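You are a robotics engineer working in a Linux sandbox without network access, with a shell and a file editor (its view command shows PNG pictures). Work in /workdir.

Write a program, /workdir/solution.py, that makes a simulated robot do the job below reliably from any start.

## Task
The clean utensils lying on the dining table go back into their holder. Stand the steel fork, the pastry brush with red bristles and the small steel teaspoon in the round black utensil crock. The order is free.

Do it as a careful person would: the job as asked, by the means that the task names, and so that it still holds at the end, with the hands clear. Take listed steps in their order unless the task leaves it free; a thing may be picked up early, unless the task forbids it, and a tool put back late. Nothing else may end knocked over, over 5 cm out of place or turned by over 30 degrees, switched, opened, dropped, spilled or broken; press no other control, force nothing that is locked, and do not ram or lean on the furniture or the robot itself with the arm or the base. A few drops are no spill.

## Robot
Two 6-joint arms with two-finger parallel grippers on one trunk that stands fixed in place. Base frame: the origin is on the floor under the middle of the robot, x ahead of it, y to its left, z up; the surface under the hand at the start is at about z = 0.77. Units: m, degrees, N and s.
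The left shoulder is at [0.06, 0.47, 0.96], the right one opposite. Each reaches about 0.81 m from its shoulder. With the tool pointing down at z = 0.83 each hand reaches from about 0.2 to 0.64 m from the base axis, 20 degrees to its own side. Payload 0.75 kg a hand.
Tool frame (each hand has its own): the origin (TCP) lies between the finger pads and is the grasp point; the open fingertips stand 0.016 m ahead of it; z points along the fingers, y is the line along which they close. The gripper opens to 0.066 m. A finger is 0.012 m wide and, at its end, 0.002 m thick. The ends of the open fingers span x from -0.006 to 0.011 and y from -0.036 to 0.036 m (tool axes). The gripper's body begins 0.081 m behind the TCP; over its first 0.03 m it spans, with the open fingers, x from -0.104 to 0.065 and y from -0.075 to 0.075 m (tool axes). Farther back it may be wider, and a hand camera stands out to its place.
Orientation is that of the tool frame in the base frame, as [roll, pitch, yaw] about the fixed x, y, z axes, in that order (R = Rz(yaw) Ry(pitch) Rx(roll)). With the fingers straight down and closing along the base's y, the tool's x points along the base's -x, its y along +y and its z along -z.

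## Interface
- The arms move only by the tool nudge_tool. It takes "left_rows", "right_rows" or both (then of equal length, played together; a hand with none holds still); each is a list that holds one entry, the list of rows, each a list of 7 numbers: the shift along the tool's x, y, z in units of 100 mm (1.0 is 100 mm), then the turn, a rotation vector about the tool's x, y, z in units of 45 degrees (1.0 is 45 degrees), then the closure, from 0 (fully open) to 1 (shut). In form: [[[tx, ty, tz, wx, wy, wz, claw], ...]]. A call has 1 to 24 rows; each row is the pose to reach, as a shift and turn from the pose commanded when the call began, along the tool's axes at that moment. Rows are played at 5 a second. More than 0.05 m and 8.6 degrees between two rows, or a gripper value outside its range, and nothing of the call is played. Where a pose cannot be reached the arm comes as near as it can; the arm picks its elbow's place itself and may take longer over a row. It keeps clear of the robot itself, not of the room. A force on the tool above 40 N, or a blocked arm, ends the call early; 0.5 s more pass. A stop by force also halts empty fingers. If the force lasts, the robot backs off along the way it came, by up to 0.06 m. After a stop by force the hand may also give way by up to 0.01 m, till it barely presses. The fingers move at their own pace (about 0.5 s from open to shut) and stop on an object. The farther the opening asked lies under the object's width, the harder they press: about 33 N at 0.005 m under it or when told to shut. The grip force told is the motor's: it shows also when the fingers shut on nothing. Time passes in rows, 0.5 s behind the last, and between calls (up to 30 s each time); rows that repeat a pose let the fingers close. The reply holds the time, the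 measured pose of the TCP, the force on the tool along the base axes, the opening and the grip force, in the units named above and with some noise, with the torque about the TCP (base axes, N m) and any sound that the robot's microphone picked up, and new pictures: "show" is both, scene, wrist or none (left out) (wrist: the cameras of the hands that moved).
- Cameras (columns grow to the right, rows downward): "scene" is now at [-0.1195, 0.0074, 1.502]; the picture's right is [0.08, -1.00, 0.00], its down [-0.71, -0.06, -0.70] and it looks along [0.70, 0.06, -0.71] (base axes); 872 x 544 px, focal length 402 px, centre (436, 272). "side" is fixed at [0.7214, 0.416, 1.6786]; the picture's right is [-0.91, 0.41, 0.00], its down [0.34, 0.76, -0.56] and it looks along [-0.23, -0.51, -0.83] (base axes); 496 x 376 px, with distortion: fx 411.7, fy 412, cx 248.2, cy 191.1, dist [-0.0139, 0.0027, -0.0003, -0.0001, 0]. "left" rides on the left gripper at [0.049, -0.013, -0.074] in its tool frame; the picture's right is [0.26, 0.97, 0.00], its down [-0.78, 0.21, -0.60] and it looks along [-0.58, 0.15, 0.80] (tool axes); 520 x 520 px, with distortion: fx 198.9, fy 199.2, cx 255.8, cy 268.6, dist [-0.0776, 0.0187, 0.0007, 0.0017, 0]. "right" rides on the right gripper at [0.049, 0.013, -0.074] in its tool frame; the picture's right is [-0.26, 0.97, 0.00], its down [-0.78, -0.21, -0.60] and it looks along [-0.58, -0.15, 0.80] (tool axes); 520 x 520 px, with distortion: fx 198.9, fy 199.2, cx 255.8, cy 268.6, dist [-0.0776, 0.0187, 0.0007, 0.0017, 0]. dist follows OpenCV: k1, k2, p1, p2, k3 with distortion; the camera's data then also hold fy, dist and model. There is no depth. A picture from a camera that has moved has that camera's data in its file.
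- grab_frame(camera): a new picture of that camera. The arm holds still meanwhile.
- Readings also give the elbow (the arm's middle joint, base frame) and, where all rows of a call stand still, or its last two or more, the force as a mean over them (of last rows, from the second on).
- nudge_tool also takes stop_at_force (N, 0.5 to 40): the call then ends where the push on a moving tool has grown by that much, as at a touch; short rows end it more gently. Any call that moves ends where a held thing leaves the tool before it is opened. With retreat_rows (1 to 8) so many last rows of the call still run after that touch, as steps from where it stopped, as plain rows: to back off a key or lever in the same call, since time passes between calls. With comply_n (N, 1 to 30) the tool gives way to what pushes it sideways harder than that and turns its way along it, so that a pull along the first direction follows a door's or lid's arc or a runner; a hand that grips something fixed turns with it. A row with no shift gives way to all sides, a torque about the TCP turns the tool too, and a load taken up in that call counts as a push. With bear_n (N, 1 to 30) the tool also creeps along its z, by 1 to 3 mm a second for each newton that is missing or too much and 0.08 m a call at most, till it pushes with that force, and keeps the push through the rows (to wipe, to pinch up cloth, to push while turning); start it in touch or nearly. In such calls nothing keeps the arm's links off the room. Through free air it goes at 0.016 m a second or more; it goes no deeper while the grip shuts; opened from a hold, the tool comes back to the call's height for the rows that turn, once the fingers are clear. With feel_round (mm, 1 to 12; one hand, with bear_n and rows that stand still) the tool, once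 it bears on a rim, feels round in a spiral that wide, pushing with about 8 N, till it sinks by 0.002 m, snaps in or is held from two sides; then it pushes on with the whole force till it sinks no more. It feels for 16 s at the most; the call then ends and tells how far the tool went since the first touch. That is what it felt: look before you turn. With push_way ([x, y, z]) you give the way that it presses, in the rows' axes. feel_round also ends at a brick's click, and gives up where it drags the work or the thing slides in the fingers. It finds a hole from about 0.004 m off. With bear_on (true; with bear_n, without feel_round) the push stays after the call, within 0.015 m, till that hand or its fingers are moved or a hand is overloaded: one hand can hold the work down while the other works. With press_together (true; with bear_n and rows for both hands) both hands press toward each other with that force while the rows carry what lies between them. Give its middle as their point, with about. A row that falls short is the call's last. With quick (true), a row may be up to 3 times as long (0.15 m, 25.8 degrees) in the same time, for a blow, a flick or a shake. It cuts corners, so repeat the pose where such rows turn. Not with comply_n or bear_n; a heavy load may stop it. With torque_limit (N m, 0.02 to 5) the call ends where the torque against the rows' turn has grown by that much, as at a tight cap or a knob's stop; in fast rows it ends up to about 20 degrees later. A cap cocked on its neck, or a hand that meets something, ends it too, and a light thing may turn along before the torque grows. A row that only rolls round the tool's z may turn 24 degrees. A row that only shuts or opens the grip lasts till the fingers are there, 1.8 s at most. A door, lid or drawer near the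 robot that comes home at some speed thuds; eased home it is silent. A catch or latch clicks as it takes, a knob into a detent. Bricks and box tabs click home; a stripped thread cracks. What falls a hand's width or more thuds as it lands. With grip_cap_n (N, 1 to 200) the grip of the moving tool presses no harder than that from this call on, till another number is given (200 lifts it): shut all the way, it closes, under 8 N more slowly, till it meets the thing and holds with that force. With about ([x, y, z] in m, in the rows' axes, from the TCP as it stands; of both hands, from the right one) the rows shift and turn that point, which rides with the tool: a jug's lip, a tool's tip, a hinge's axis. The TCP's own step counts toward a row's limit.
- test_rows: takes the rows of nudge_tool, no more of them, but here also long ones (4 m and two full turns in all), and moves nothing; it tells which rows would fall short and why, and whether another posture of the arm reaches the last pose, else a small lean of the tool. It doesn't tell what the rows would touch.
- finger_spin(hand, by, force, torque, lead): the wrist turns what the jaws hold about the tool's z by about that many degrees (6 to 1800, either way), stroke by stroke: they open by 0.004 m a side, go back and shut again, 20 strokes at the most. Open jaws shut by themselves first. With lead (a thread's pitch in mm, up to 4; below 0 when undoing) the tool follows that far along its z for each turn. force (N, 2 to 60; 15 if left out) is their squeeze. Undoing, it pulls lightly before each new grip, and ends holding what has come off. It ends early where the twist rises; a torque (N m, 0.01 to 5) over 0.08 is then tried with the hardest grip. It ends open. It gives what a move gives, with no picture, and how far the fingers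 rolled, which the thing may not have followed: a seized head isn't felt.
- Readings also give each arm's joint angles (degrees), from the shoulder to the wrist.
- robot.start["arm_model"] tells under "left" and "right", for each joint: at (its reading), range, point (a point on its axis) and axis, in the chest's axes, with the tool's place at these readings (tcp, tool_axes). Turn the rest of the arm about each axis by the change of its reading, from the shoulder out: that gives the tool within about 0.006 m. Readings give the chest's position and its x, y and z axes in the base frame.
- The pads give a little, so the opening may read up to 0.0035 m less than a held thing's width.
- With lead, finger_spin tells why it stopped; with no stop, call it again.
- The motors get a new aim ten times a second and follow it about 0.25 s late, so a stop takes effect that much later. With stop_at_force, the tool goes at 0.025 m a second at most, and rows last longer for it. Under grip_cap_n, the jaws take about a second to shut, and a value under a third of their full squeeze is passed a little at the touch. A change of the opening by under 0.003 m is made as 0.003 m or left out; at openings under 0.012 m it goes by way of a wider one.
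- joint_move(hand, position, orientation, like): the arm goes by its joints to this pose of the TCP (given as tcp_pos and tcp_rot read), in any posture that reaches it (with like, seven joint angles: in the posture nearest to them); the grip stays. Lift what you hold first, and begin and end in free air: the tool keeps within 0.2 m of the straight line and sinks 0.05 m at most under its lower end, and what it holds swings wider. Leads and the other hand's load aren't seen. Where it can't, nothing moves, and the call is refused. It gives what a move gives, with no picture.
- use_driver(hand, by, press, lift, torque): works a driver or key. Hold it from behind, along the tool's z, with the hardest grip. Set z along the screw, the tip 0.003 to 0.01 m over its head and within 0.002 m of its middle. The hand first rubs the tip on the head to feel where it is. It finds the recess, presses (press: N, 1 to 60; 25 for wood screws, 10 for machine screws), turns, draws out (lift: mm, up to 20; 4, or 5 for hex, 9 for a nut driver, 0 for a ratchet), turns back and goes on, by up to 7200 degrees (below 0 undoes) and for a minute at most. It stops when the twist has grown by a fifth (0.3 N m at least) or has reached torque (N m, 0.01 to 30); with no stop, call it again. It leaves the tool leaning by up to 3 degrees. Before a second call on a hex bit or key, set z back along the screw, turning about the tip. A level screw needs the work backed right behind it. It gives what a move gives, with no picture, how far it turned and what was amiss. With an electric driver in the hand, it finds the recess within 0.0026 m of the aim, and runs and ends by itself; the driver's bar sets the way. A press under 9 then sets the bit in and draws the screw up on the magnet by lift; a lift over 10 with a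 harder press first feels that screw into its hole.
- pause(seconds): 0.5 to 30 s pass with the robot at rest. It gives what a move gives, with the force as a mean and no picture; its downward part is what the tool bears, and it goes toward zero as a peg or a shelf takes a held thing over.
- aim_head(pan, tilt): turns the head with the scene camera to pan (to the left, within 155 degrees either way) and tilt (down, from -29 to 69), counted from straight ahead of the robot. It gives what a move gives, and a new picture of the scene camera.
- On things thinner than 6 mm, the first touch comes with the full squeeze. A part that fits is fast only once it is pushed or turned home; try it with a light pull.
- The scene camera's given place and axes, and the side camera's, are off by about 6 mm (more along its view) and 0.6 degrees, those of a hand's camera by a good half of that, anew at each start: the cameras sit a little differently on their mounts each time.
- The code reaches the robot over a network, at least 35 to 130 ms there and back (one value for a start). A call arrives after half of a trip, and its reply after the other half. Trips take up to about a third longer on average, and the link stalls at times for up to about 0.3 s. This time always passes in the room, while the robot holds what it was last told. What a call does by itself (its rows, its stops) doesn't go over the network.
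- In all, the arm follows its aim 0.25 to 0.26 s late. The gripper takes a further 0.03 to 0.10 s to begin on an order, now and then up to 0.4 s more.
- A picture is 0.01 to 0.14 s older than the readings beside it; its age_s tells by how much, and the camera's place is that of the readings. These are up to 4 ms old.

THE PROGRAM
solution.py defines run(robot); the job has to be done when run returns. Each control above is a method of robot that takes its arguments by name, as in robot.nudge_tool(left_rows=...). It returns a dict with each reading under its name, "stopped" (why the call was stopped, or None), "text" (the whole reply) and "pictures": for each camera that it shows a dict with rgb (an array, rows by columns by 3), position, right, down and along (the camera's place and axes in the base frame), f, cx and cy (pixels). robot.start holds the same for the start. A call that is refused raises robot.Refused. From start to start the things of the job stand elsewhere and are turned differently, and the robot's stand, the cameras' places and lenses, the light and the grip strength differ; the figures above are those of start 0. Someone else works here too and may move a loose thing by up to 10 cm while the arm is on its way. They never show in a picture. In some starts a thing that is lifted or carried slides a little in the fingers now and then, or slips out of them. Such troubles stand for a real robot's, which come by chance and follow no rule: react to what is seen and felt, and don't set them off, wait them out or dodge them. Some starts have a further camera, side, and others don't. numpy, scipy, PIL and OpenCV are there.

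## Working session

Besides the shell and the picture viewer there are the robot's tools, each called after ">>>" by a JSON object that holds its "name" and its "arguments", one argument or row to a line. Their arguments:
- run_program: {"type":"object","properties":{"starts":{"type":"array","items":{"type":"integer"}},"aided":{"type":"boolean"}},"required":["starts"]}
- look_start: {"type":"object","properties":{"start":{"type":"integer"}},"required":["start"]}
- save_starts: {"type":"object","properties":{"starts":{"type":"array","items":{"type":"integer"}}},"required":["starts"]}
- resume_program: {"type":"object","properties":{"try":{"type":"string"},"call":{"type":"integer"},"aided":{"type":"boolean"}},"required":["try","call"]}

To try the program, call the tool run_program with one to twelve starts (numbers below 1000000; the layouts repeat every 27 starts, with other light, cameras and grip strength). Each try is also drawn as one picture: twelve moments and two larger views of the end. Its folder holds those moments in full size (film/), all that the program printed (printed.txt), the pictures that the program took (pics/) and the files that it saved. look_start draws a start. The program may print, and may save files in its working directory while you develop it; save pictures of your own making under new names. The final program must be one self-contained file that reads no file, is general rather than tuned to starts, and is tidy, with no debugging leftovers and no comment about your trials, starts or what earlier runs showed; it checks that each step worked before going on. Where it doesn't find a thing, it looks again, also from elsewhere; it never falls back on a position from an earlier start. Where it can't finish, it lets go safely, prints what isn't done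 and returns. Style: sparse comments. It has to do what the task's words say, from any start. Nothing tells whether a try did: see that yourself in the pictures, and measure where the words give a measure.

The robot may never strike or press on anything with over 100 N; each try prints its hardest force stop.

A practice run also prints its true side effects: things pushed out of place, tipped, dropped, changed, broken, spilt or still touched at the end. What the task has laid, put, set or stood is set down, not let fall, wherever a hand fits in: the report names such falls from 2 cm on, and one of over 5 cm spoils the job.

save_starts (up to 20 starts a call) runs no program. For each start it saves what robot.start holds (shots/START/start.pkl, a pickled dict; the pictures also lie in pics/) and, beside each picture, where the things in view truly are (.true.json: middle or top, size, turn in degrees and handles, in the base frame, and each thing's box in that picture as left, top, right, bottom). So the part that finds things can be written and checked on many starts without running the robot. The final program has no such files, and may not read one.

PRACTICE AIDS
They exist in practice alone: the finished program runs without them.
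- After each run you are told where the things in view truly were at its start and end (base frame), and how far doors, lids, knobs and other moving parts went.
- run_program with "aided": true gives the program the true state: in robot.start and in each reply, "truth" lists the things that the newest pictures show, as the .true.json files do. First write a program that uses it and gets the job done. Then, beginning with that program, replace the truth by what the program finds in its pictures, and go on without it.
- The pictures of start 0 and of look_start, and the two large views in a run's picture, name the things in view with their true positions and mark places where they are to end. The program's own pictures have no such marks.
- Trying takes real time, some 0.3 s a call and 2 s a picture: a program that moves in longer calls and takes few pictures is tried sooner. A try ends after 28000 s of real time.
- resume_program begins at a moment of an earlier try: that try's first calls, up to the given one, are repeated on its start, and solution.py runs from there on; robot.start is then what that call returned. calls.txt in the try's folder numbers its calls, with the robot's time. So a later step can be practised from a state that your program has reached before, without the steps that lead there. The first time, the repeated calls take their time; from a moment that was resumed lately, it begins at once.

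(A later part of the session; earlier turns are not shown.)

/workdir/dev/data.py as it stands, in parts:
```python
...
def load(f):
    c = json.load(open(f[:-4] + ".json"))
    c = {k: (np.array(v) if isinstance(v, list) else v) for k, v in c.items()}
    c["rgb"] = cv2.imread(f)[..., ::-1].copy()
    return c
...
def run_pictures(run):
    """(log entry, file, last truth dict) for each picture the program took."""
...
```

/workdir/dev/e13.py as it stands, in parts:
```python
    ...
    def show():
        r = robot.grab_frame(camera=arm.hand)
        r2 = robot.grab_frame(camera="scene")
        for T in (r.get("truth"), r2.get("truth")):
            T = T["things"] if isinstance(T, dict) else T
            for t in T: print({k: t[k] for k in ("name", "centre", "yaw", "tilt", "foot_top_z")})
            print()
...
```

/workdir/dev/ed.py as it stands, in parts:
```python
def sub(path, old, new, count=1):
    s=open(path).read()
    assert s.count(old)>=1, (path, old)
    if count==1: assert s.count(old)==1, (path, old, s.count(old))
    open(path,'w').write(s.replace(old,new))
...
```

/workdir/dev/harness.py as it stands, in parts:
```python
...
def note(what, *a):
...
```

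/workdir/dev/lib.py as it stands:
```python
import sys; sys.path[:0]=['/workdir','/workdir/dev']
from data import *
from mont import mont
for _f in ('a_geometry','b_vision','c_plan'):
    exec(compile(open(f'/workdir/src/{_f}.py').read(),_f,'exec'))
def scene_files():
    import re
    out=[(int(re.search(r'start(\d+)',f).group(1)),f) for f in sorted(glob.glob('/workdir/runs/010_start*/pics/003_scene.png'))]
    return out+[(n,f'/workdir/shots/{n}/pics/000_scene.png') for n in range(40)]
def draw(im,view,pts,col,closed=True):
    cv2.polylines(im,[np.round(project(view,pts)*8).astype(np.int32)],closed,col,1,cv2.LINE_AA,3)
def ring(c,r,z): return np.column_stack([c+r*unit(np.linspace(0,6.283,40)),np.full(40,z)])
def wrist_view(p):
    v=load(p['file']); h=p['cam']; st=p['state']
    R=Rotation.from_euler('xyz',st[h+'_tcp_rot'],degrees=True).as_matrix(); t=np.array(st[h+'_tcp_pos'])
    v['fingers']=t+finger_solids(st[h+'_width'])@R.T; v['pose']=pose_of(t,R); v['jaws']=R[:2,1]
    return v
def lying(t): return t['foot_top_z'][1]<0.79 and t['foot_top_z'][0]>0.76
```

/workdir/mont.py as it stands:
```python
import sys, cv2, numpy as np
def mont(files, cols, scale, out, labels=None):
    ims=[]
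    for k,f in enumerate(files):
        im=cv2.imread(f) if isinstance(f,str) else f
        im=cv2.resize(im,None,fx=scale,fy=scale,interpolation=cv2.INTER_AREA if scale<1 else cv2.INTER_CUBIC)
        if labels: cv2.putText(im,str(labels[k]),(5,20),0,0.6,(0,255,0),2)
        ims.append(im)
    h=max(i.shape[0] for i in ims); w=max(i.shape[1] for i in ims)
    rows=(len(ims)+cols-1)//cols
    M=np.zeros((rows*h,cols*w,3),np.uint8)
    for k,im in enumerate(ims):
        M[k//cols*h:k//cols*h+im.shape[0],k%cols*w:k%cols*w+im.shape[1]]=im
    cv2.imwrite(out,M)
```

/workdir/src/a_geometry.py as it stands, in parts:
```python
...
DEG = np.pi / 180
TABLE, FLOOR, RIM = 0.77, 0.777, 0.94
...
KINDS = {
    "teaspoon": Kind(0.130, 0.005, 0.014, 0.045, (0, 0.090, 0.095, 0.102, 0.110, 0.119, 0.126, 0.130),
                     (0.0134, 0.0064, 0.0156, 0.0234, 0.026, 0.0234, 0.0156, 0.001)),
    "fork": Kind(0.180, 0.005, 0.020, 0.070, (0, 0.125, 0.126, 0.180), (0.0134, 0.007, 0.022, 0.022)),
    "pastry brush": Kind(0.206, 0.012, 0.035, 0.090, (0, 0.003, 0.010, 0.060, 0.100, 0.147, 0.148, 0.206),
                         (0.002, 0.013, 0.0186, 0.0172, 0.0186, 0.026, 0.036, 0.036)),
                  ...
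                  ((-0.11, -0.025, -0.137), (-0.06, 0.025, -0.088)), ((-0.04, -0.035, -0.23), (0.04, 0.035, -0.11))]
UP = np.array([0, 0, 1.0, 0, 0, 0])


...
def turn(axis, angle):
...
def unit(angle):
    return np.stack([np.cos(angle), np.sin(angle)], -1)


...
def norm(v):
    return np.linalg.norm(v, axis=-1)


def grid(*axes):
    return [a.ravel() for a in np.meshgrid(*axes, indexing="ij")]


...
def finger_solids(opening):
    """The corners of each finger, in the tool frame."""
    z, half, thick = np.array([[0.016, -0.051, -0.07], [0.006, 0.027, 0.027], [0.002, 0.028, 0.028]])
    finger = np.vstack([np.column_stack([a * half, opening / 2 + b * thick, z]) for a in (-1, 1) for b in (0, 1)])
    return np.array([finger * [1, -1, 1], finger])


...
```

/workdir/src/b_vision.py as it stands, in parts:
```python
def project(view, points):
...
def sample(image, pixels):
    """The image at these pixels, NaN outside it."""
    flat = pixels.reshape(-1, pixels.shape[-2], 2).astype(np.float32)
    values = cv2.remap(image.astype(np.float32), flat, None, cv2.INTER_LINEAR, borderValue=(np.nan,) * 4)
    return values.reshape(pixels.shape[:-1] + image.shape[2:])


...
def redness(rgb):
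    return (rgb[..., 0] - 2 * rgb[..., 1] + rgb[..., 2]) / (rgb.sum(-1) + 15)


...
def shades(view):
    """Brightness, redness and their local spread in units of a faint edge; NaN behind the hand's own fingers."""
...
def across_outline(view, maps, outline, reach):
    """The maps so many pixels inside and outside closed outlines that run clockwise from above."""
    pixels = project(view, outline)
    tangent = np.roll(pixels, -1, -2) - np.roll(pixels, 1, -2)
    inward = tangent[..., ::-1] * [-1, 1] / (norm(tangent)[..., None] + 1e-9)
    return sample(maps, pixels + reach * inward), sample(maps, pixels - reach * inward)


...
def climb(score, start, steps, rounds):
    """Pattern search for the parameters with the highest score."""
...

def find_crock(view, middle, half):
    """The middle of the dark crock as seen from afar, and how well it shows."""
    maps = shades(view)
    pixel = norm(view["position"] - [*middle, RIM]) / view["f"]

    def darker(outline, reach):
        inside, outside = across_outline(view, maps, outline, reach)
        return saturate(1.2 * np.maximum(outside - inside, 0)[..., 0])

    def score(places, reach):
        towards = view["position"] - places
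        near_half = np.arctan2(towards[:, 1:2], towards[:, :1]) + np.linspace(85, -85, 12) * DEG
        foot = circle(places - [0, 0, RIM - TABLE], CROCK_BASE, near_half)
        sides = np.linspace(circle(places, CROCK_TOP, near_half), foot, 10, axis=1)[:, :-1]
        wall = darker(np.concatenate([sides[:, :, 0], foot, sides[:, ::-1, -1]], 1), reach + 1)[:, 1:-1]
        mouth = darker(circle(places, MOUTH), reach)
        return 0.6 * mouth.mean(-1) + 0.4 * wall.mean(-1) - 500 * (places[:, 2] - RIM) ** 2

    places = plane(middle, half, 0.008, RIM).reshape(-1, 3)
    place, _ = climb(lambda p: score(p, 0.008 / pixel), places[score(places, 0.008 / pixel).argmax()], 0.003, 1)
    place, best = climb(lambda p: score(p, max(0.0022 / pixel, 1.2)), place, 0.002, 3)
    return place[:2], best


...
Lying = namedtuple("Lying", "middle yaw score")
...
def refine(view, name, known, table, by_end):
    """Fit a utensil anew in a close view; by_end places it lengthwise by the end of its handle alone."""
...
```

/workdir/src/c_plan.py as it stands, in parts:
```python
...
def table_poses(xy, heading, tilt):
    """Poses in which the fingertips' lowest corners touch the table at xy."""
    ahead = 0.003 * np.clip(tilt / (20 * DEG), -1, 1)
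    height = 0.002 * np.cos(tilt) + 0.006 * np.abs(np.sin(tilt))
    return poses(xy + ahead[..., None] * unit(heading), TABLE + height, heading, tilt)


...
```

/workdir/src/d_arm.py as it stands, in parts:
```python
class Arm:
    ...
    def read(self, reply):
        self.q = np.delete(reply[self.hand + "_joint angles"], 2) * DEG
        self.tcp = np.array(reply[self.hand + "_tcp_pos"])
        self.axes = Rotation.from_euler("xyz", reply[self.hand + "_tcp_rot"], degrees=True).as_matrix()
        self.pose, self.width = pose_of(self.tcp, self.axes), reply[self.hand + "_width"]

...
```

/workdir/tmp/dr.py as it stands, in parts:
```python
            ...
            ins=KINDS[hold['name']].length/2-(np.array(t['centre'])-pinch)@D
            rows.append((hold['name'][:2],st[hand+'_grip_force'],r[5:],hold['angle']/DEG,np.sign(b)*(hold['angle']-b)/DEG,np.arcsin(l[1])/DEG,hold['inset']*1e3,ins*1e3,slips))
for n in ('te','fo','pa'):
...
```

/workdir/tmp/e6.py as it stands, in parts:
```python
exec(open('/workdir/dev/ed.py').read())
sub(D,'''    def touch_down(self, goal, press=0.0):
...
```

View /workdir/tmp/m.png

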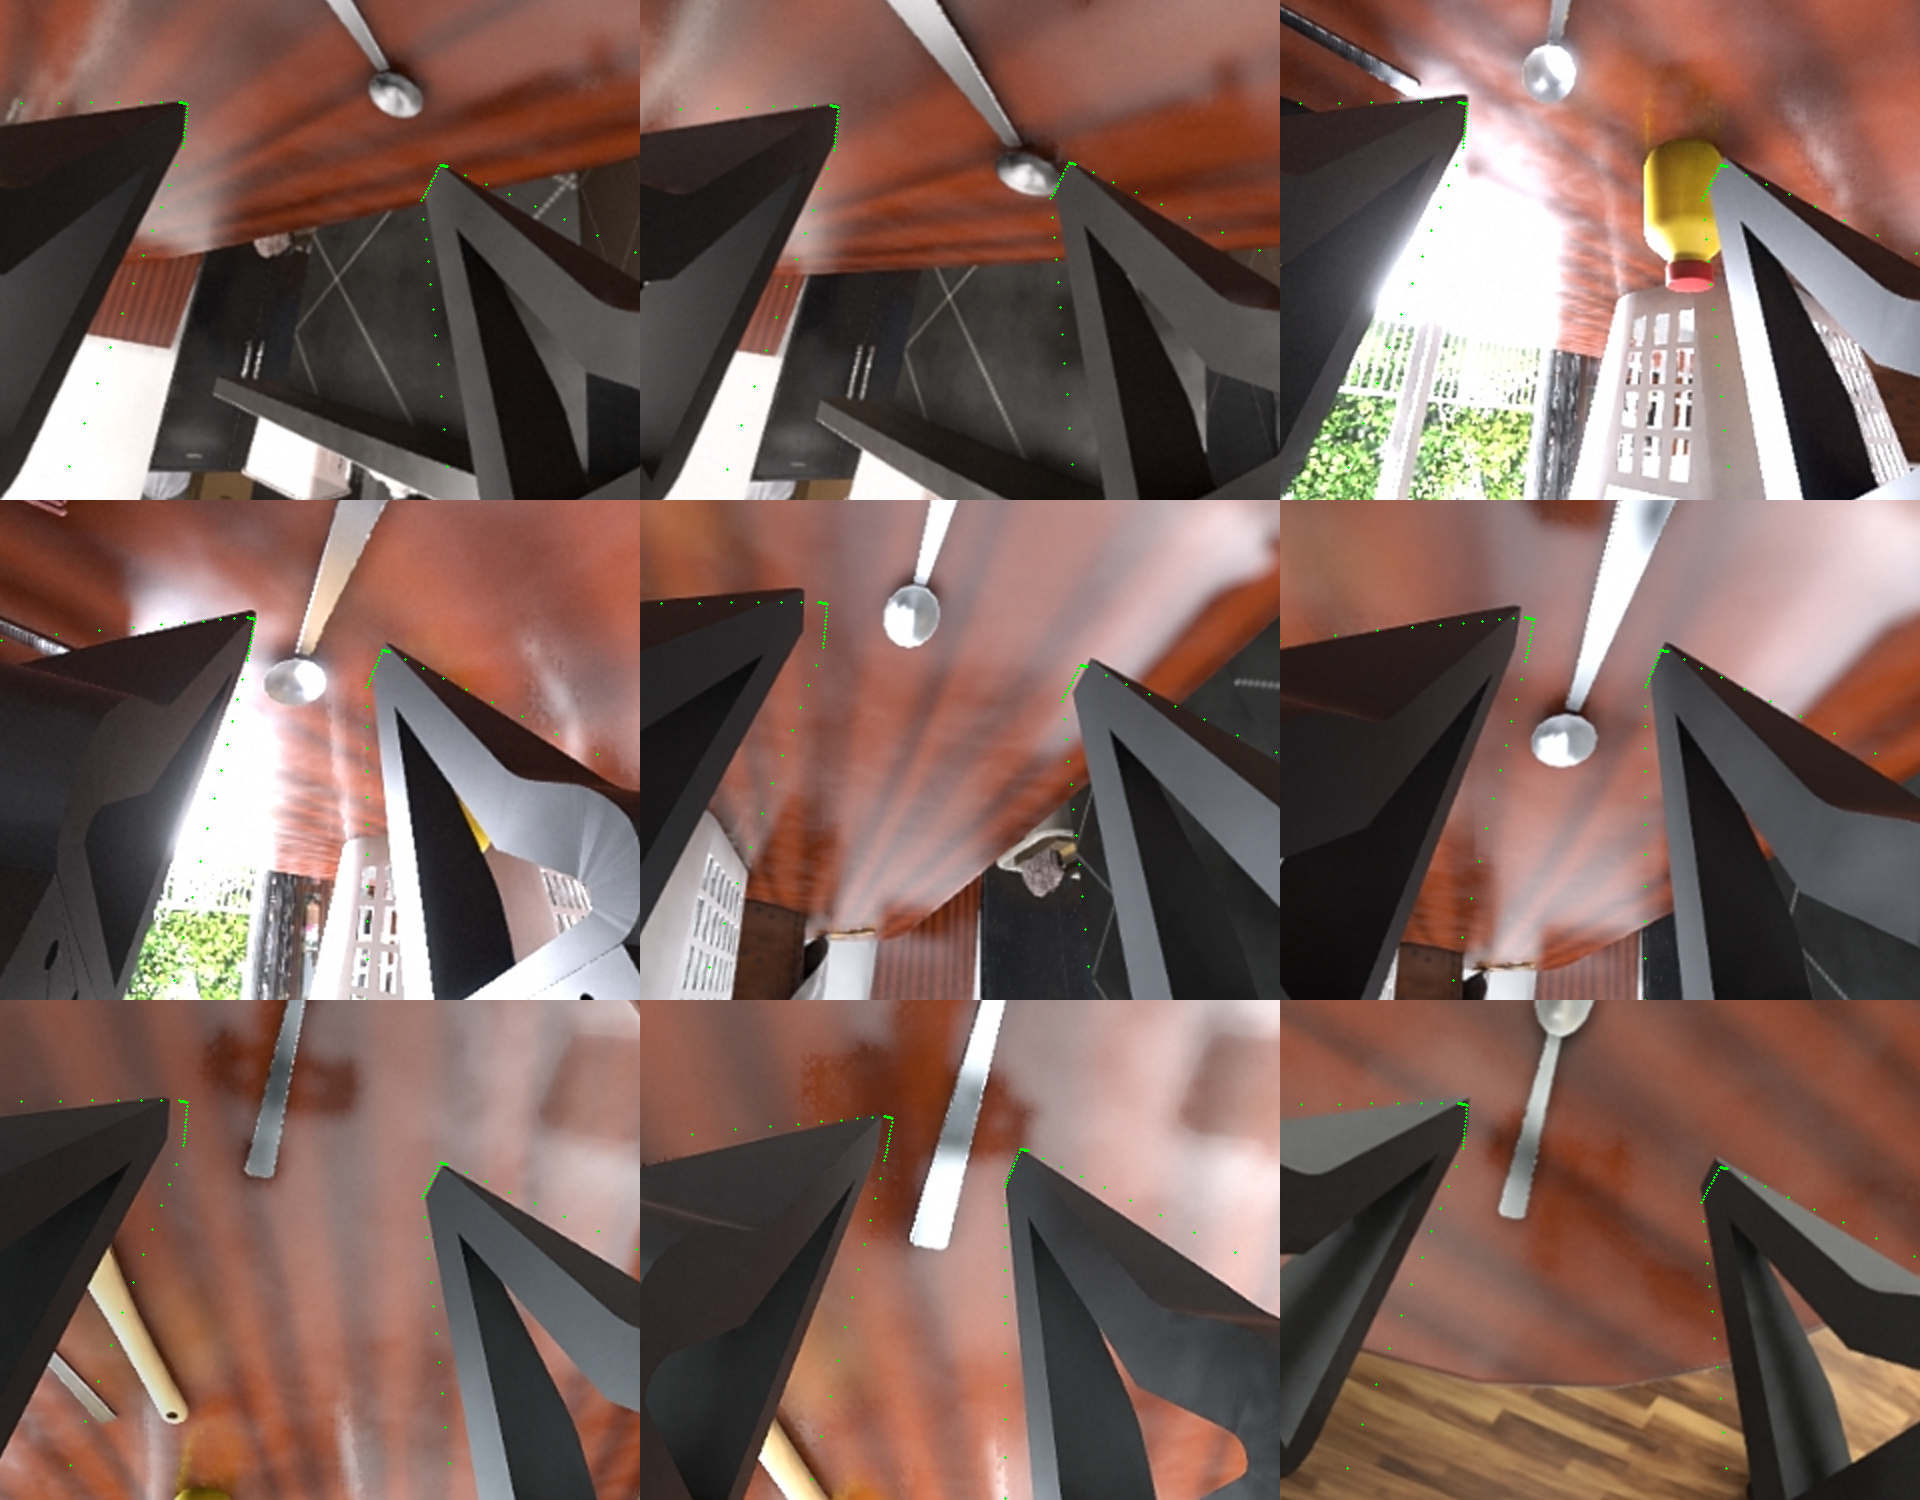

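```bash
cd /workdir && nproc && cat > tmp/fm2.py <<'E'
exec(open('/workdir/dev/lib.py').read())
import os
from multiprocessing import Pool
def one(r):
    out=[]
    try: P=run_pictures(r)
    except Exception as e: return out
    for p in P:
        if p['cam']=='scene' or not ('pick' in p['where'] or 'search' in p['where']): continue
        v=wrist_view(p); h=p['cam']; st=p['state']
        R=Rotation.from_euler('xyz',st[h+'_tcp_rot'],degrees=True).as_matrix(); t=np.array(st[h+'_tcp_pos'])
        tv={k:v[k] for k in ('f','fy','cx','cy','dist')}
        tv.update(position=(v['position']-t)@R,right=v['right']@R,down=v['down']@R,along=v['along']@R)
        out.append(dict(run=r,n=p['n'],cam=h,file=p['file'],view=tv,width=st[h+'_width'],where=p['where']))
    return out
runs=[os.path.dirname(f) for f in sorted(glob.glob('runs/0[2-4]*/log.pkl')) if f[5:8] in ('024','029','030','031','032','033','036','038','039','040')]
with Pool(4) as pool: O=sum(pool.map(one,runs),[])
pickle.dump(O,open('tmp/fm.pkl','wb')); print(len(runs),len(O))
for c in ('left','right'):
    a=np.array([o['view']['position'] for o in O if o['cam']==c]); print(c,a.mean(0),a.std(0))
    a=np.array([o['view']['along'] for o in O if o['cam']==c]); print(c,a.mean(0),a.std(0))
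E
python3 tmp/fm2.py
```

```text
2
110 1952
left [ 0.04857225 -0.01291341 -0.0741346 ] [0.00038918 0.00041429 0.00024032]
left [-0.57681237  0.15282437  0.80245673] [0.00085031 0.00097725 0.00060302]
right [ 0.04833354  0.01287728 -0.07497944] [0.00064685 0.00055162 0.00038095]
right [-0.57690579 -0.15267337  0.80241662] [0.00083691 0.00109205 0.00060086]
```

```bash
cd /workdir && cat > tmp/fm3.py <<'E'
exec(open('/workdir/dev/lib.py').read())
import collections
O=pickle.load(open('tmp/fm.pkl','rb'))
G=collections.defaultdict(list)
for o in O: G[o['run'],o['cam']].append(o)
print('within sd',np.mean([np.std([o['view']['position'] for o in g],0) for g in G.values() if len(g)>4],0), 'between',np.std([np.mean([o['view']['position'] for o in g],0)*[1,1 if k[1]=='right' else -1,1] for k,g in G.items() if len(g)>4],0))
def maps_of(f):
    rgb=cv2.GaussianBlur(cv2.imread(f)[150:400,90:430,::-1].astype(np.float32),(0,0),0.7)
    return np.dstack([np.log(rgb.mean(-1)+8)/0.6,redness(rgb)/0.05])
def outlines(shape,width):
    x0,y0,y1,x1,x2,x3,y3=shape
    c=np.array([[x0,y0,-0.014],[x1,y1,0.016],[x2,0,0.016],[x3,y3,-0.014]])+[0,width/2,0]
    pts=np.vstack([np.linspace(a,b,n+2)[1:-1] for a,b,n in zip(c,c[1:],(10,6,10))])
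    return np.array([pts,pts*[1,-1,1]])
def score(o,shape,offs,reach):
    px=project(o['view'],outlines(shape,o['width'])[None]-offs[:,None,None])-[90,150]
    t=np.gradient(px,axis=-2); nrm=t[...,::-1]*[-1,1]/norm(t)[...,None]
    d=np.abs(sample(o['maps'],px+reach*nrm)-sample(o['maps'],px-reach*nrm)).sum(-1)
    return np.nan_to_num(d/(1+d)).mean((1,2))
def fit(g,shape,start=None):
    if start is None:
        offs=np.column_stack(grid(*[np.arange(-0.01,0.0101,0.002)]*3))
        start=offs[np.argmax(sum(score(o,shape,offs,3) for o in g))]
    return climb(lambda p:sum(score(o,shape,p,1.5)+score(o,shape,p,0.75) for o in g)/len(g)/2,start,0.001,4)
if __name__=='__main__':
    K=[k for k in G if len(G[k])>=6][::2]
    S={k:[dict(o,maps=maps_of(o['file'])) for o in G[k][:6] if True] for k in K}
    shape=np.array([0.0145,0.013,0.001,0.006,-0.006,-0.013,0.003])
    F={k:None for k in K}
    for it in range(5):
        F={k:fit(S[k],shape,F[k] if it>1 else None)[0] for k in K}
        def tot(s): return -np.mean([(score(o,s,F[k][None],1.5)+score(o,s,F[k][None],3 if it<2 else 0.75))[0]/2 for k in K for o in S[k][::2]])
        r=optimize.minimize(tot,shape,method='Nelder-Mead',options=dict(initial_simplex=shape+0.001*np.eye(8,7),xatol=5e-5,maxfev=250))
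        shape=r.x; A=np.array(list(F.values()))
        print(it,r.fun,np.round(shape*1e3,2),'offs mean',np.round(A.mean(0)*1e3,2),'sd',np.round(A.std(0)*1e3,2),flush=True)
    pickle.dump((shape,F),open('tmp/fm3.pkl','wb'))
E
time python3 tmp/fm3.py
```

```text
within sd [0.00036863 0.00033406 0.00020872] between [0.00034791 0.00031758 0.00047913]
0 -0.6510133743286133 [ 12.32  15.95   0.22   7.17  -2.96 -14.3    3.26] offs mean [-1.22  0.69  0.17] sd [2.97 2.04 3.48]
1 -0.6543991565704346 [ 12.23  16.17   0.24   7.21  -2.92 -14.09   3.2 ] offs mean [-1.17  0.69  0.15] sd [2.96 2.04 3.51]
2 -0.5462332367897034 [ 12.11  16.43   0.24   7.18  -2.82 -14.01   3.15] offs mean [-1.14  0.69  0.11] sd [2.97 2.04 3.51]
3 -0.546549379825592 [ 12.08  16.46   0.25   7.16  -2.8  -13.92   3.12] offs mean [-1.14  0.69  0.05] sd [2.97 2.04 3.51]
4 -0.5466688275337219 [ 12.03  16.53   0.26   7.14  -2.78 -13.95   3.13] offs mean [-1.14  0.69  0.01] sd [2.97 2.04 3.52]
real	1m29.342s
user	1m26.624s
sys	0m2.799s
```

```bash
cd /workdir && cat > tmp/fm4.py <<'E'
exec(open('/workdir/tmp/fm3.py').read().split("if __name__")[0])
shape=np.array([13.15,16.5,0.25,8.3,-1.65,-12.8,3.1])*1e-3
res={}
for k,g in G.items():
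    g=[dict(o,maps=maps_of(o['file'])) for o in g]
    allf=fit(g[:9],shape)
    res[k]=dict(all=allf[0],score=allf[1],n=len(g),one=fit(g[:1],shape)[0],two=fit(g[:2],shape)[0],rest=fit(g[3:9],shape)[0] if len(g)>5 else None)
pickle.dump(res,open('tmp/fm4.pkl','wb'))
for c in ('left','right'):
    A=np.array([r['all'] for k,r in res.items() if k[1]==c]); print(c,len(A),np.round(A.mean(0)*1e3,2),np.round(A.std(0)*1e3,2),np.round(np.abs(A).max(0)*1e3,1))
print('scores',np.percentile([r['score'] for r in res.values()],[0,2,10,50,100]))
al=np.array([-0.5768,0,0.8024]); dn=np.array([-0.8024,0,-0.5768])
for key in ('one','two'):
    D=np.array([r[key]-r['rest'] for r in res.values() if r['rest'] is not None])*1e3
    D=np.column_stack([D@dn,D[:,1],D@al])
    print(key,len(D),'down/y/along: med',np.median(np.abs(D),0).round(2),'p95',np.percentile(np.abs(D),95,axis=0).round(2),'max',np.abs(D).max(0).round(1))
E
time python3 tmp/fm4.py
```

```text
within sd [0.00036863 0.00033406 0.00020872] between [0.00034791 0.00031758 0.00047913]
left 110 [-0.62  0.34  0.4 ] [2.92 2.2  3.37] [ 8.5  6.2 10.3]
right 110 [-0.38  0.42  1.3 ] [2.75 2.19 3.37] [ 8.   9.4 10.4]
scores [0.4050599  0.46206383 0.5047075  0.55139744 0.65244263]
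one 164 down/y/along: med [0.28 0.37 0.48] p95 [1.53 1.23 1.67] max [ 4.2  2.8 12.4]
two 164 down/y/along: med [0.24 0.37 0.46] p95 [1.41 1.13 1.3 ] max [2.6 1.5 2.7]
real	1m10.241s
user	1m2.512s
sys	0m7.681s
```

```bash
cd /workdir && cat > tmp/fm5.py <<'E'
exec(open('/workdir/dev/lib.py').read())
import os
res=pickle.load(open('tmp/fm4.pkl','rb'))
rows=[]
for r in sorted({k[0] for k in res}):
    if r[5:8] in ('024','029'): continue
    L=pickle.load(open(r+'/log.pkl','rb')); P=run_pictures(r)
    for p in P:
        if 'touch' not in p.get('data',{}) or not p['where'].replace('advance>','').startswith('stand'): continue
        nxt=L[p['n']]
        if 'grip' not in nxt['where']: continue
        g=[e['data']['refit'][0] for e in L[:p['n']] if 'refit' in e.get('data',{})][-1]
        name=g['hold']['name']; h=p['cam']; v=wrist_view(p)
        known=[e['data']['closely'][0] for e in L[:p['n']-1] if 'closely' in e.get('data',{})][-1]
        known=Lying(known['middle'],known['yaw'],known['score'])
        R=Rotation.from_euler('xyz',p['state'][h+'_tcp_rot'],degrees=True).as_matrix()
        table=TABLE+min(v['pose'][2]-g['pose'][2],0.005); out=[]
        for off in (np.zeros(3),res[r,h]['all']):
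            w=dict(v,position=v['position']+R@off)
            t=refine(w,name,known,table,True); kind=KINDS[name]
            goal=table_poses(t.middle+(kind.inset-kind.length/2)*unit(t.yaw),g['pose'][3],g['pose'][4])
            ahead,aside=(v['pose'][:2]-goal[:2])@turn(2,t.yaw)[:2,:2]
            out+=[(kind.inset+ahead)*1e3,aside*1e3,t.score]
        rows.append((r,p['n'],name,g['pose'][4]/DEG,g['hold']['angle']/DEG,nxt['reply'][h+'_width']*1e3,nxt['reply'][h+'_grip_force'],*out))
pickle.dump(rows,open('tmp/fm5.pkl','wb'))
for name in KINDS:
    A=np.array([x[3:] for x in rows if x[2]==name]); ok=A[:,2]>3
    print(name,len(A),'missed',(~ok).sum())
    for x in rows:
        if x[2]==name and x[5]<=3: print('   ',x[0],x[1],np.round(x[3:],1))
    A=A[ok]
    print('  inset raw %.1f+-%.1f corrected %.1f+-%.1f  range %.1f..%.1f; aside raw %.1f corr %.1f; score raw %.3f corr %.3f'%(A[:,4].mean(),A[:,4].std(),A[:,7].mean(),A[:,7].std(),A[:,7].min(),A[:,7].max(),A[:,5].std(),A[:,8].std(),A[:,6].mean(),A[:,9].mean()))
    for j in (4,7):
        X=np.column_stack([np.ones(len(A)),A[:,j],A[:,3],np.abs(A[:,0])]); c,*_=np.linalg.lstsq(X,A[:,2],rcond=None)
        print('  width~inset',j,np.round(c,3),'resid',np.round(np.std(A[:,2]-X@c),3),'corr',np.corrcoef(A[:,j],A[:,2])[0,1].round(2))
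E
time python3 tmp/fm5.py
```

```text
teaspoon 91 missed 7
    runs/032_start332 46 [15.  75.   0.  26.1 11.5 -4.6  0.6  6.9 -6.9  0.5]
    runs/032_start332 62 [15.  75.   0.  25.7  9.9 -3.2  0.6  5.5 -5.6  0.6]
    runs/036_start555 13 [40.  50.   0.  25.2 15.3 -2.   0.3 10.2 -2.5  0.3]
    runs/038_start567 38 [35.  55.   0.  24.7 10.4 -0.4  0.4  8.9 -1.7  0.4]
    runs/038_start567 55 [35.  55.   0.  24.8 10.  -1.4  0.4  8.3 -2.8  0.4]
    runs/039_start575 40 [ 35.   55.    0.   26.4  17.6  -2.    0.5  18.9 -11.9   0.5]
    runs/039_start575 59 [ 35.   55.    0.   25.8  19.2  -1.5   0.5  20.4 -11.5   0.5]
  inset raw 15.3+-2.7 corrected 15.3+-3.8  range 7.9..27.3; aside raw 2.2 corr 3.9; score raw 0.432 corr 0.432
  width~inset 4 [ 1.1416e+01 -5.0000e-03 -1.7000e-02  1.0000e-03] resid 0.118 corr -0.04
  width~inset 7 [ 1.1316e+01  2.0000e-03 -1.7000e-02  0.0000e+00] resid 0.119 corr 0.1
fork 89 missed 0
  inset raw 20.8+-1.9 corrected 20.6+-3.2  range 10.0..28.6; aside raw 1.5 corr 2.7; score raw 0.465 corr 0.471
  width~inset 4 [ 1.1307e+01  6.0000e-03 -1.9000e-02  0.0000e+00] resid 0.092 corr 0.19
  width~inset 7 [ 1.139e+01  2.000e-03 -2.000e-02  0.000e+00] resid 0.092 corr 0.14
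pastry brush 85 missed 0
  inset raw 36.8+-5.9 corrected 35.9+-8.4  range -10.4..84.7; aside raw 2.1 corr 3.2; score raw 0.442 corr 0.438
  width~inset 4 [ 1.7546e+01 -1.5000e-02 -1.1000e-02 -5.0000e-03] resid 0.172 corr -0.46
  width~inset 7 [ 1.7539e+01 -1.2000e-02 -1.2000e-02 -9.0000e-03] resid 0.166 corr -0.46
real	1m26.064s
user	1m24.566s
sys	0m1.582s
```

```bash
cd /workdir && cat dev/ed.py && python3 - <<'E'
exec(open('/workdir/dev/ed.py').read())
sub(A,'''UP = np.array([0, 0, 1.0, 0, 0, 0])
''','''# The edge of a finger round its tip as the hand's camera sees it: tool frame, y from its pad.
FINGER_EDGE = np.array([(0.0134, 0.0165, -0.014), (0.0086, 0.0003, 0.016), (-0.0014, 0, 0.016), (-0.0125, 0.003, -0.014)])
UP = np.array([0, 0, 1.0, 0, 0, 0])
''')
E
sed -n 1,30p src/d_arm.py; grep -n "def shades" -A9 src/b_vision.py
```

```text
def sub(path, old, new, count=1):
    s=open(path).read()
    assert s.count(old)>=1, (path, old)
    if count==1: assert s.count(old)==1, (path, old, s.count(old))
    open(path,'w').write(s.replace(old,new))
def cut(path, start, end, new=""):
    s=open(path).read(); i=s.index(start); j=s.index(end,i) if end else len(s)
    open(path,'w').write(s[:i]+new+s[j:])
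A,B,C,D,E=[f'/workdir/src/{n}.py' for n in ('a_geometry','b_vision','c_plan','d_arm','e_job')]


class Arm:
    """One soft-jointed arm; its aim is led ahead of the wanted path by the joints' sag and friction."""

    def __init__(self, robot, hand):
        self.robot, self.hand = robot, hand
        self.opening, self.way, self.bias = FULL_OPENING, np.zeros(6), np.zeros((3, 6))
        self.read(robot.start)
        self.aim, self.load = self.q, None

    def read(self, reply):
        self.q = np.delete(reply[self.hand + "_joint angles"], 2) * DEG
        self.tcp = np.array(reply[self.hand + "_tcp_pos"])
        self.axes = Rotation.from_euler("xyz", reply[self.hand + "_tcp_rot"], degrees=True).as_matrix()
        self.pose, self.width = pose_of(self.tcp, self.axes), reply[self.hand + "_width"]

    def look(self):
        view = self.robot.grab_frame(camera=self.hand)["pictures"][self.hand]
        return dict(view, fingers=self.tcp + finger_solids(self.width) @ self.axes.T, jaws=self.axes[:2, 1])

    def lag(self, q):
        lever = np.sin(q[1] + 0.2) + np.sin(q[1] + q[2])
        sag = np.array([0, 0.93 * lever, 0.2, 0, 0.1, 0])
        friction = np.array([0.13, 0.1 + 0.6 * lever, 0.45, 0.12, 0.25, 0.15])
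        return (sag - self.way * friction) * DEG + self.bias[self.way.astype(int), np.arange(6)]

    def play(self, aims, **options):
        """Play joint aims as rows; False if the force reading stopped them."""
        (tcp0, R0, _), (tcp, R, _) = forward(self.hand, self.aim), forward(self.hand, np.array(aims))
84:def shades(view):
85-    """Brightness, redness and their local spread in units of a faint edge; NaN behind the hand's own fingers."""
86-    rgb = cv2.GaussianBlur(view["rgb"].astype(np.float32), (0, 0), 0.7)
87-    maps = np.dstack([np.log(rgb.mean(-1) + 8) / 0.6, redness(rgb) / 0.05])
88-    maps = np.dstack([maps, cv2.blur(cv2.morphologyEx(maps, cv2.MORPH_GRADIENT, np.ones((7, 7))).sum(-1), (5, 5))])
89-    for finger in view.get("fingers", ()):
90-        maps[silhouette(view, finger, 4)] = np.nan
91-    return maps
92-
93-
```

```bash
cd /workdir && python3 - <<'E'
exec(open('/workdir/dev/ed.py').read())
sub(A,'''# The edge of a finger round its tip as the hand's camera sees it: tool frame, y from its pad.
FINGER_EDGE = np.array([(0.0134, 0.0165, -0.014), (0.0086, 0.0003, 0.016), (-0.0014, 0, 0.016), (-0.0125, 0.003, -0.014)])
''','')
sub(B,'''def find_crock(view, middle, half):''','''# How far a hand's camera may sit from its stated place, in the tool frame.
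MOUNT_ERRORS = np.column_stack(grid(*[np.arange(-11, 12) * 0.001] * 3))


def mount_scores(view, tcp, axes, opening):
    """For each error in the place of a hand's camera, how well it puts the fingertips where they show."""
    corners = np.array([(0.0127, 0.0165, -0.014), (0.0078, 0, 0.016), (-0.0021, 0, 0.016), (-0.0133, 0.003, -0.014)])
    edge = np.vstack([np.linspace(a, b, n)[1:-1] for a, b, n in zip(corners, corners[1:], (12, 8, 12))])
    edges = (edge + [0, opening / 2, 0]) * [[[1, 1, 1]], [[1, -1, 1]]] - MOUNT_ERRORS[:, None, None]
    inside, outside = across_outline(view, shades(view)[..., :2], tcp + edges @ axes.T, 1.2)
    contrast = np.abs(inside - outside)[:, :, 1:-1].sum(-1)
    return (contrast / (1 + contrast)).mean((1, 2))


def find_crock(view, middle, half):''')
sub(D,'''        self.aim, self.load = self.q, None
''','''        self.aim, self.load = self.q, None
        self.mount_scores = -(norm(MOUNT_ERRORS) / 0.04) ** 2
''')
sub(D,'''        view = self.robot.grab_frame(camera=self.hand)["pictures"][self.hand]
        return dict(view, fingers=self.tcp + finger_solids(self.width) @ self.axes.T, jaws=self.axes[:2, 1])
''','''        """A picture of the hand's camera, whose place is corrected by where it has seen the fingertips."""
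        view = self.robot.grab_frame(camera=self.hand)["pictures"][self.hand]
        if not self.load:
            self.mount_scores += mount_scores(view, self.tcp, self.axes, self.width)
        note("mount", MOUNT_ERRORS[self.mount_scores.argmax()] * 1000)
        return dict(view, position=view["position"] + self.axes @ MOUNT_ERRORS[self.mount_scores.argmax()],
                    fingers=self.tcp + finger_solids(self.width) @ self.axes.T, jaws=self.axes[:2, 1])
''')
E
cat > tmp/fm6.py <<'E'
exec(open('/workdir/dev/lib.py').read())
import collections,time
from multiprocessing import Pool
O=pickle.load(open('tmp/fm.pkl','rb')); res=pickle.load(open('tmp/fm4.pkl','rb'))
G=collections.defaultdict(list)
for o in O: G[o['run'],o['cam']].append(o)
def one(k):
    cv2.setNumThreads(1)
    S=-(norm(MOUNT_ERRORS)/0.04)**2; out=[]
    for o in G[k][:3]:
        v=dict(o['view'],rgb=cv2.imread(o['file'])[...,::-1]); t=time.time()
        S=S+mount_scores(v,np.zeros(3),np.eye(3),o['width']); assert np.isfinite(S).all()
        out.append(MOUNT_ERRORS[S.argmax()])
    while len(out)<3: out.append(out[-1])
    return out,time.time()-t
K=list(G)
with Pool(2) as p: R=p.map(one,K)
print('time',np.mean([r[1] for r in R]))
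Aa=np.array([r[0] for r in R])*1e3; ref=np.array([res[k]['all'] for k in K])*1e3
print('mean',Aa[:,2].mean(0),'ref',ref.mean(0))
for i in range(3):
    Dd=Aa[:,i]-ref; Dd-=np.median(Dd,0)
    print(i,np.median(np.abs(Dd),0).round(2),np.percentile(np.abs(Dd),95,axis=0).round(2),np.abs(Dd).max(0).round(1))
E
time python3 tmp/fm6.py
```

```text
time 0.09459677284414118
mean [-1.00454545  0.42272727  1.09090909] ref [-0.5         0.37954545  0.85056818]
0 [0.31 0.25 0.5 ] [0.94 0.88 1.62] [3.4 1.4 5.6]
1 [0.25 0.25 0.5 ] [0.88 0.76 1.63] [3.5 1.4 2.8]
2 [0.25 0.25 0.5 ] [0.88 0.75 1.63] [3.5 1.5 2.8]
real	0m34.950s
user	1m1.013s
sys	0m6.757s
```

```bash
cd /workdir && python3 - <<'E'
exec(open('/workdir/dev/ed.py').read())
sub(B,"(0.0127, 0.0165, -0.014), (0.0078, 0, 0.016), (-0.0021, 0, 0.016), (-0.0133, 0.003, -0.014)","(0.0137, 0.0165, -0.014), (0.0088, 0, 0.016), (-0.0011, 0, 0.016), (-0.0123, 0.003, -0.014)")
E
cat dev/land.py | head -60; cat > tmp/fm7.py <<'E'
import pickle,numpy as np,glob
rows=pickle.load(open('tmp/fm5.pkl','rb'))
out=[]
for x in rows:
    if x[2]!='teaspoon': continue
    L=pickle.load(open(x[0]+'/log.pkl','rb'))
    z=None; rel=None; seq=[]
    for e in L[x[1]:]:
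        T=e['reply'].get('truth') or []; T=T['things'] if isinstance(T,dict) else T
        if 'release' in e.get('data',{}): rel=e['data']['release'][0]
        for t in T:
            if t['name']=='teaspoon': seq.append(round((t['foot_top_z'][1]-t['foot_top_z'][0])*1e3)); z=t['centre'][2]
        if e['name']=='aim_head': break
    out.append((x[10],x[7],x[11],x[3],x[4],x[5],z,seq,x[0][5:]))
for o in sorted(out)[:26]+sorted(out)[-10:]: print('inset %.1f raw %.1f aside %.1f tilt %.0f ang %.0f w %.1f'%o[:6],*o[6:])
E
python3 tmp/fm7.py
```

```text
import pickle,sys,glob,numpy as np
def ends(t,c,L):
    y,ti=np.radians([t['yaw'],t['tilt']]); d=np.array([np.cos(y),np.sin(y)])*abs(np.cos(ti)); m=np.array(t['centre'][:2])-c
    return m+d*L/2,m-d*L/2,np.degrees(np.arcsin(abs(np.cos(ti))))
name=sys.argv[1]; Ln={'te':.13,'fo':.18,'pa':.206}[name]
for r in sorted(sum((glob.glob(a) for a in sys.argv[2:]),[])):
    try: L=pickle.load(open(r+'/log.pkl','rb'))
    except: continue
    seq=[];c=None;rel=None
    for e in L:
        T=e['reply'].get('truth') or []; T=T['things'] if isinstance(T,dict) else T; T={t['name'][:2]:t for t in T}
        if 'ut' in T: c=np.array(T['ut']['centre'][:2])
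        if 'release' in e.get('data',{}): rel=e['data']['release']
        if name in T and c is not None: seq.append((e,T[name],c,rel))
    for i,(e,t,c,rel) in enumerate(seq[:-1]):
        t2=seq[i+1][1]
        if np.linalg.norm(np.array(t['centre'][:2])-c)<0.07 and t['foot_top_z'][0]>0.777 and t2['foot_top_z'][0]<0.776 and t['foot_top_z'][0]<0.88:
            f,u,l=ends(t,c,Ln); w=(u-f)/np.linalg.norm(u-f); B=np.array([w,[-w[1],w[0]]])
            f2,u2,l2=ends(t2,seq[i+1][2],Ln); f3,u3,l3=ends(seq[-1][1],seq[-1][2],Ln)
            b=rel[1]['angle'] if rel and isinstance(rel[1],dict) else 0
            print(r[5:],'b%4.0f'%np.degrees(b),'fall %2.0f'%((t['foot_top_z'][0]-.774)*1e3),'lean %2.0f'%l,'foot',np.round(B@f*1e3).astype(int),'upper r%2.0f'%(np.linalg.norm(u)*1e3),'-> lean %2.0f'%l2,'dfoot',np.round(B@(f2-f)*1e3).astype(int),'upper',np.round(B@u2*1e3).astype(int),'end %2.0f'%l3,seq[i+1][0]['where'][-22:])
inset 5.5 raw 9.9 aside -5.6 tilt 15 ang 75 w 0.0 0.772 [5, 5, 5, 5, 5, 5] 032_start332
inset 6.9 raw 11.5 aside -6.9 tilt 15 ang 75 w 0.0 0.772 [5, 5, 5, 5, 5, 5] 032_start332
inset 7.9 raw 10.4 aside -26.2 tilt 30 ang 60 w 10.8 0.838 [5, 5, 24, 69, 103, 122, 130, 130, 130, 130, 130, 130, 130, 130, 127, 127, 127, 127, 127, 127, 127] 038_start558
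inset 8.2 raw 11.4 aside 3.4 tilt 25 ang 65 w 10.8 0.839 [6, 5, 43, 118, 131, 131, 131, 131, 130, 131, 131, 131, 131, 129, 129, 129, 129, 129, 129] 040_start70005
inset 8.3 raw 10.0 aside -2.8 tilt 35 ang 55 w 0.0 0.772 [5, 5, 5, 5, 5, 5] 038_start567
inset 8.5 raw 11.5 aside -1.0 tilt 20 ang 70 w 10.9 0.837 [6, 6, 48, 122, 130, 130, 130, 130, 130, 130, 131, 131, 130, 126, 126, 126, 126, 126, 126] 036_start561
inset 8.9 raw 17.0 aside -2.2 tilt 30 ang 60 w 10.8 0.772 [5, 6, 5, 5, 5, 5] 040_start70002
inset 8.9 raw 10.4 aside -1.7 tilt 35 ang 55 w 0.0 0.772 [5, 5, 5, 5, 5, 5] 038_start567
inset 10.1 raw 11.3 aside 3.0 tilt -30 ang -60 w 10.8 0.772 [6, 7, 5, 5, 5, 5] 036_start558
inset 10.2 raw 15.3 aside -2.5 tilt 40 ang 50 w 0.0 0.772 [5, 5, 5, 5, 5, 5, 5] 036_start555
inset 10.5 raw 11.1 aside 0.9 tilt 25 ang 65 w 11.2 0.839 [5, 5, 37, 109, 128, 128, 128, 128, 128, 128, 128, 128, 128, 131, 130, 130, 130, 130, 130] 030_start271
inset 10.7 raw 10.9 aside -2.0 tilt 20 ang 70 w 10.8 0.837 [5, 7, 47, 120, 129, 129, 129, 129, 130, 130, 129, 129, 129, 126, 126, 126, 126, 126, 126] 032_start345
inset 10.8 raw 10.2 aside 0.4 tilt 35 ang 55 w 11.0 0.837 [6, 5, 66, 126, 124, 124, 124, 124, 125, 125, 125, 125, 125, 125, 125, 125, 125, 125] 031_start297
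inset 10.8 raw 11.4 aside -2.2 tilt 20 ang 70 w 10.8 0.803 [5, 6, 46, 119, 130, 130, 130, 130, 130, 130, 130, 130, 131, 130, 130, 58, 58, 58, 58, 58, 58] 040_start70012
inset 10.8 raw 13.3 aside 1.6 tilt 30 ang 60 w 10.8 0.772 [5, 5, 5, 5, 5, 5, 5] 032_start326
inset 11.2 raw 12.3 aside 7.0 tilt -30 ang -60 w 10.8 0.772 [5, 5, 5, 5, 5, 5, 5, 5] 036_start558
inset 11.5 raw 11.9 aside -4.9 tilt 35 ang 55 w 10.7 0.837 [7, 7, 15, 96, 130, 130, 130, 130, 130, 130, 130, 129, 126, 126, 126, 126, 126] 038_start338
inset 11.5 raw 14.3 aside 1.4 tilt 20 ang 70 w 10.9 0.836 [5, 6, 66, 115, 129, 129, 128, 128, 129, 129, 128, 129, 128, 123, 123, 123, 123, 123, 123] 040_start70001
inset 11.6 raw 14.8 aside 0.6 tilt 20 ang 70 w 10.8 0.836 [5, 6, 9, 82, 128, 128, 128, 128, 128, 128, 128, 129, 128, 128, 125, 125, 125, 125, 125, 125] 031_start309
inset 11.6 raw 15.8 aside -2.8 tilt 20 ang 70 w 10.8 0.835 [5, 6, 27, 22, 58, 119, 124, 124, 125, 125, 125, 125, 125, 125, 122, 122, 122, 122, 122, 122] 039_start573
inset 11.6 raw 16.0 aside -3.3 tilt 15 ang 75 w 10.8 0.836 [7, 8, 15, 75, 128, 131, 131, 131, 131, 130, 130, 131, 130, 131, 124, 124, 124, 124, 124, 124] 032_start332
inset 11.7 raw 11.4 aside 0.1 tilt 30 ang 60 w 11.0 0.8 [6, 6, 55, 122, 125, 125, 125, 125, 124, 124, 125, 125, 52, 52, 52, 52, 52, 52] 032_start324
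inset 11.7 raw 16.8 aside -1.6 tilt 40 ang 50 w 10.8 0.837 [5, 6, 54, 126, 126, 126, 126, 126, 126, 127, 127, 125, 125, 125, 125, 125] 036_start555
inset 11.8 raw 13.2 aside 6.4 tilt -35 ang -55 w 10.6 0.833 [5, 6, 29, 89, 129, 127, 127, 127, 127, 128, 127, 127, 127, 127, 119, 119, 119, 119, 119] 039_start575
inset 11.8 raw 12.1 aside -0.7 tilt 15 ang 75 w 10.5 0.772 [5, 5, 5, 5, 5, 5, 5] 032_start348
inset 11.9 raw 15.6 aside 2.0 tilt 35 ang 55 w 11.1 0.838 [5, 5, 8, 91, 127, 127, 127, 128, 127, 127, 127, 128, 128, 128, 128, 128, 128, 128, 128] 030_start274
inset 20.6 raw 15.0 aside -2.5 tilt 35 ang 55 w 11.0 0.837 [5, 6, 51, 113, 127, 127, 127, 127, 127, 127, 127, 127, 127, 127, 127, 127, 127] 036_start559
inset 21.2 raw 14.1 aside -3.2 tilt 35 ang 55 w 10.8 0.837 [5, 5, 90, 128, 128, 128, 128, 128, 128, 128, 128, 125, 125, 125, 125, 125, 125] 039_start574
inset 21.3 raw 13.6 aside 2.3 tilt 35 ang 55 w 10.9 0.837 [5, 6, 77, 121, 128, 128, 128, 128, 128, 128, 127, 127, 126, 126, 126, 126, 126, 126] 038_start571
inset 21.4 raw 19.7 aside -1.8 tilt 35 ang 55 w 10.8 0.837 [5, 6, 6, 43, 108, 125, 125, 125, 125, 125, 126, 125, 125, 126, 125, 125, 125, 125, 125] 030_start275
inset 21.8 raw 20.0 aside -4.6 tilt 35 ang 55 w 10.5 0.838 [5, 6, 92, 129, 129, 129, 129, 130, 130, 130, 130, 127, 127, 127, 127, 127, 127] 036_start553
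inset 22.4 raw 17.6 aside -2.2 tilt 35 ang 55 w 10.9 0.834 [5, 6, 56, 125, 125, 126, 126, 126, 127, 126, 126, 126, 121, 121, 121, 121, 121] 038_start566
inset 22.5 raw 14.3 aside -1.3 tilt 35 ang 55 w 10.9 0.836 [5, 5, 6, 71, 127, 127, 128, 128, 128, 128, 127, 127, 124, 124, 124, 124, 124, 124] 032_start335
inset 23.2 raw 17.0 aside -1.3 tilt 35 ang 55 w 11.0 0.836 [6, 6, 7, 73, 126, 126, 125, 125, 125, 125, 124, 125, 125, 125, 125, 125, 125, 125] 040_start70006
inset 23.2 raw 11.5 aside -2.5 tilt 35 ang 55 w 10.9 0.838 [5, 6, 5, 76, 127, 127, 128, 128, 128, 128, 128, 128, 127, 128, 128, 128, 128, 128, 128, 128, 128] 031_start319
inset 27.3 raw 23.0 aside -0.8 tilt 35 ang 55 w 10.8 0.837 [5, 5, 52, 120, 127, 127, 127, 126, 127, 127, 127, 127, 127, 127, 125, 125, 125, 125, 125, 125] 036_start556
```

```bash
cd /workdir && cat > tmp/fm7.py <<'E'
import pickle,numpy as np,glob
from scipy.spatial.transform import Rotation as Ro
rows=pickle.load(open('tmp/fm5.pkl','rb'))
for name,Ln in (('teaspoon',.13),('fork',.18)):
  out=[]
  for x in rows:
    if x[2]!=name: continue
    L=pickle.load(open(x[0]+'/log.pkl','rb'))
    z=None; rel=None; droop=np.nan; hand=L[x[1]-1]['kw']['camera']; st=None; lost=False
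    for e in L[x[1]:]:
        if 'right_tcp_pos' in e['reply']: st=e['reply']
        if 'left the tool' in str(e['reply'].get('stopped')): lost=True
        T=e['reply'].get('truth') or []; T=T['things'] if isinstance(T,dict) else T
        if 'release' in e.get('data',{}): rel=e['data']['release']
        for t in T:
            if t['name']==name:
                z=t['centre'][2]
                if 'crock_moved' in e['where'] and np.isnan(droop) and z>0.9:
                    R=Ro.from_euler('xyz',st[hand+'_tcp_rot'],degrees=True).as_matrix()
                    y,ti=np.radians([t['yaw'],t['tilt']]); d=np.array([np.cos(y)*abs(np.cos(ti)),np.sin(y)*abs(np.cos(ti)),-abs(np.sin(ti))])@R
                    droop=abs(np.degrees(rel[1]['angle']))-abs(np.degrees(np.arctan2(-d[0],d[2])))
        if e['name']=='aim_head': break
    out.append((x[10],x[3],x[5],z,droop,lost,x[0][5:]))
  A=np.array([o[:6] for o in out],float)
  print(name)
  for lo,hi in ((0,10),(10,12),(12,14),(14,16),(16,18),(18,21),(21,24),(24,40)):
    S=A[(A[:,0]>=lo)&(A[:,0]<hi)]
    if len(S): print(lo,hi,'n',len(S),'missed',(S[:,2]<3).sum(),'lost',S[:,5].sum(),'back on table',((S[:,3]<0.78)&(S[:,2]>3)).sum(),'low',((S[:,3]>0.78)&(S[:,3]<0.82)).sum(),'droop',np.sort(S[:,4][~np.isnan(S[:,4])]).round(0).astype(int))
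E
python3 tmp/fm7.py
```

```text
teaspoon
0 10 n 8 missed 4 lost 1.0 back on table 1 low 0 droop [ 7  8 12]
10 12 n 18 missed 1 lost 4.0 back on table 4 low 2 droop [-2 -1  0  1  1  2  2  3  3  4  6  8 11]
12 14 n 10 missed 0 lost 0.0 back on table 0 low 0 droop [-2  0  1  1  2  3  3  6  6 10]
14 16 n 18 missed 0 lost 1.0 back on table 1 low 0 droop [-4 -4 -3 -3 -2 -2 -1  0  0  1  1  1  1  4  5  5  8]
16 18 n 20 missed 0 lost 1.0 back on table 1 low 0 droop [-5 -3 -2 -1  0  0  1  1  1  1  1  1  2  4  5  5  6 10 12]
18 21 n 8 missed 2 lost 0.0 back on table 0 low 0 droop [-2  1  1  2  2  3]
21 24 n 8 missed 0 lost 0.0 back on table 0 low 0 droop [-3 -1  0  3  3  4  4  7]
24 40 n 1 missed 0 lost 0.0 back on table 0 low 0 droop [-2]
fork
10 12 n 1 missed 0 lost 0.0 back on table 0 low 0 droop [4]
12 14 n 1 missed 0 lost 0.0 back on table 0 low 0 droop [-1]
14 16 n 4 missed 0 lost 0.0 back on table 0 low 0 droop [-6  1  1  2]
16 18 n 8 missed 0 lost 1.0 back on table 1 low 0 droop [-3 -2 -1  0  0  2  5]
18 21 n 39 missed 0 lost 6.0 back on table 5 low 0 droop [-3 -2 -2 -2 -2 -2 -1  0  0  0  1  1  1  1  1  2  2  2  2  3  3  3  4  4
  4  4  6  7  8  9  9 10 11 25]
21 24 n 22 missed 0 lost 2.0 back on table 2 low 0 droop [-6 -5 -3 -3 -1 -1 -1  0  0  1  1  1  2  3  3  3  4  4  4  9]
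24 40 n 14 missed 0 lost 3.0 back on table 3 low 0 droop [-8 -4 -4 -4 -3 -2 -1  0  0  1  3]
```

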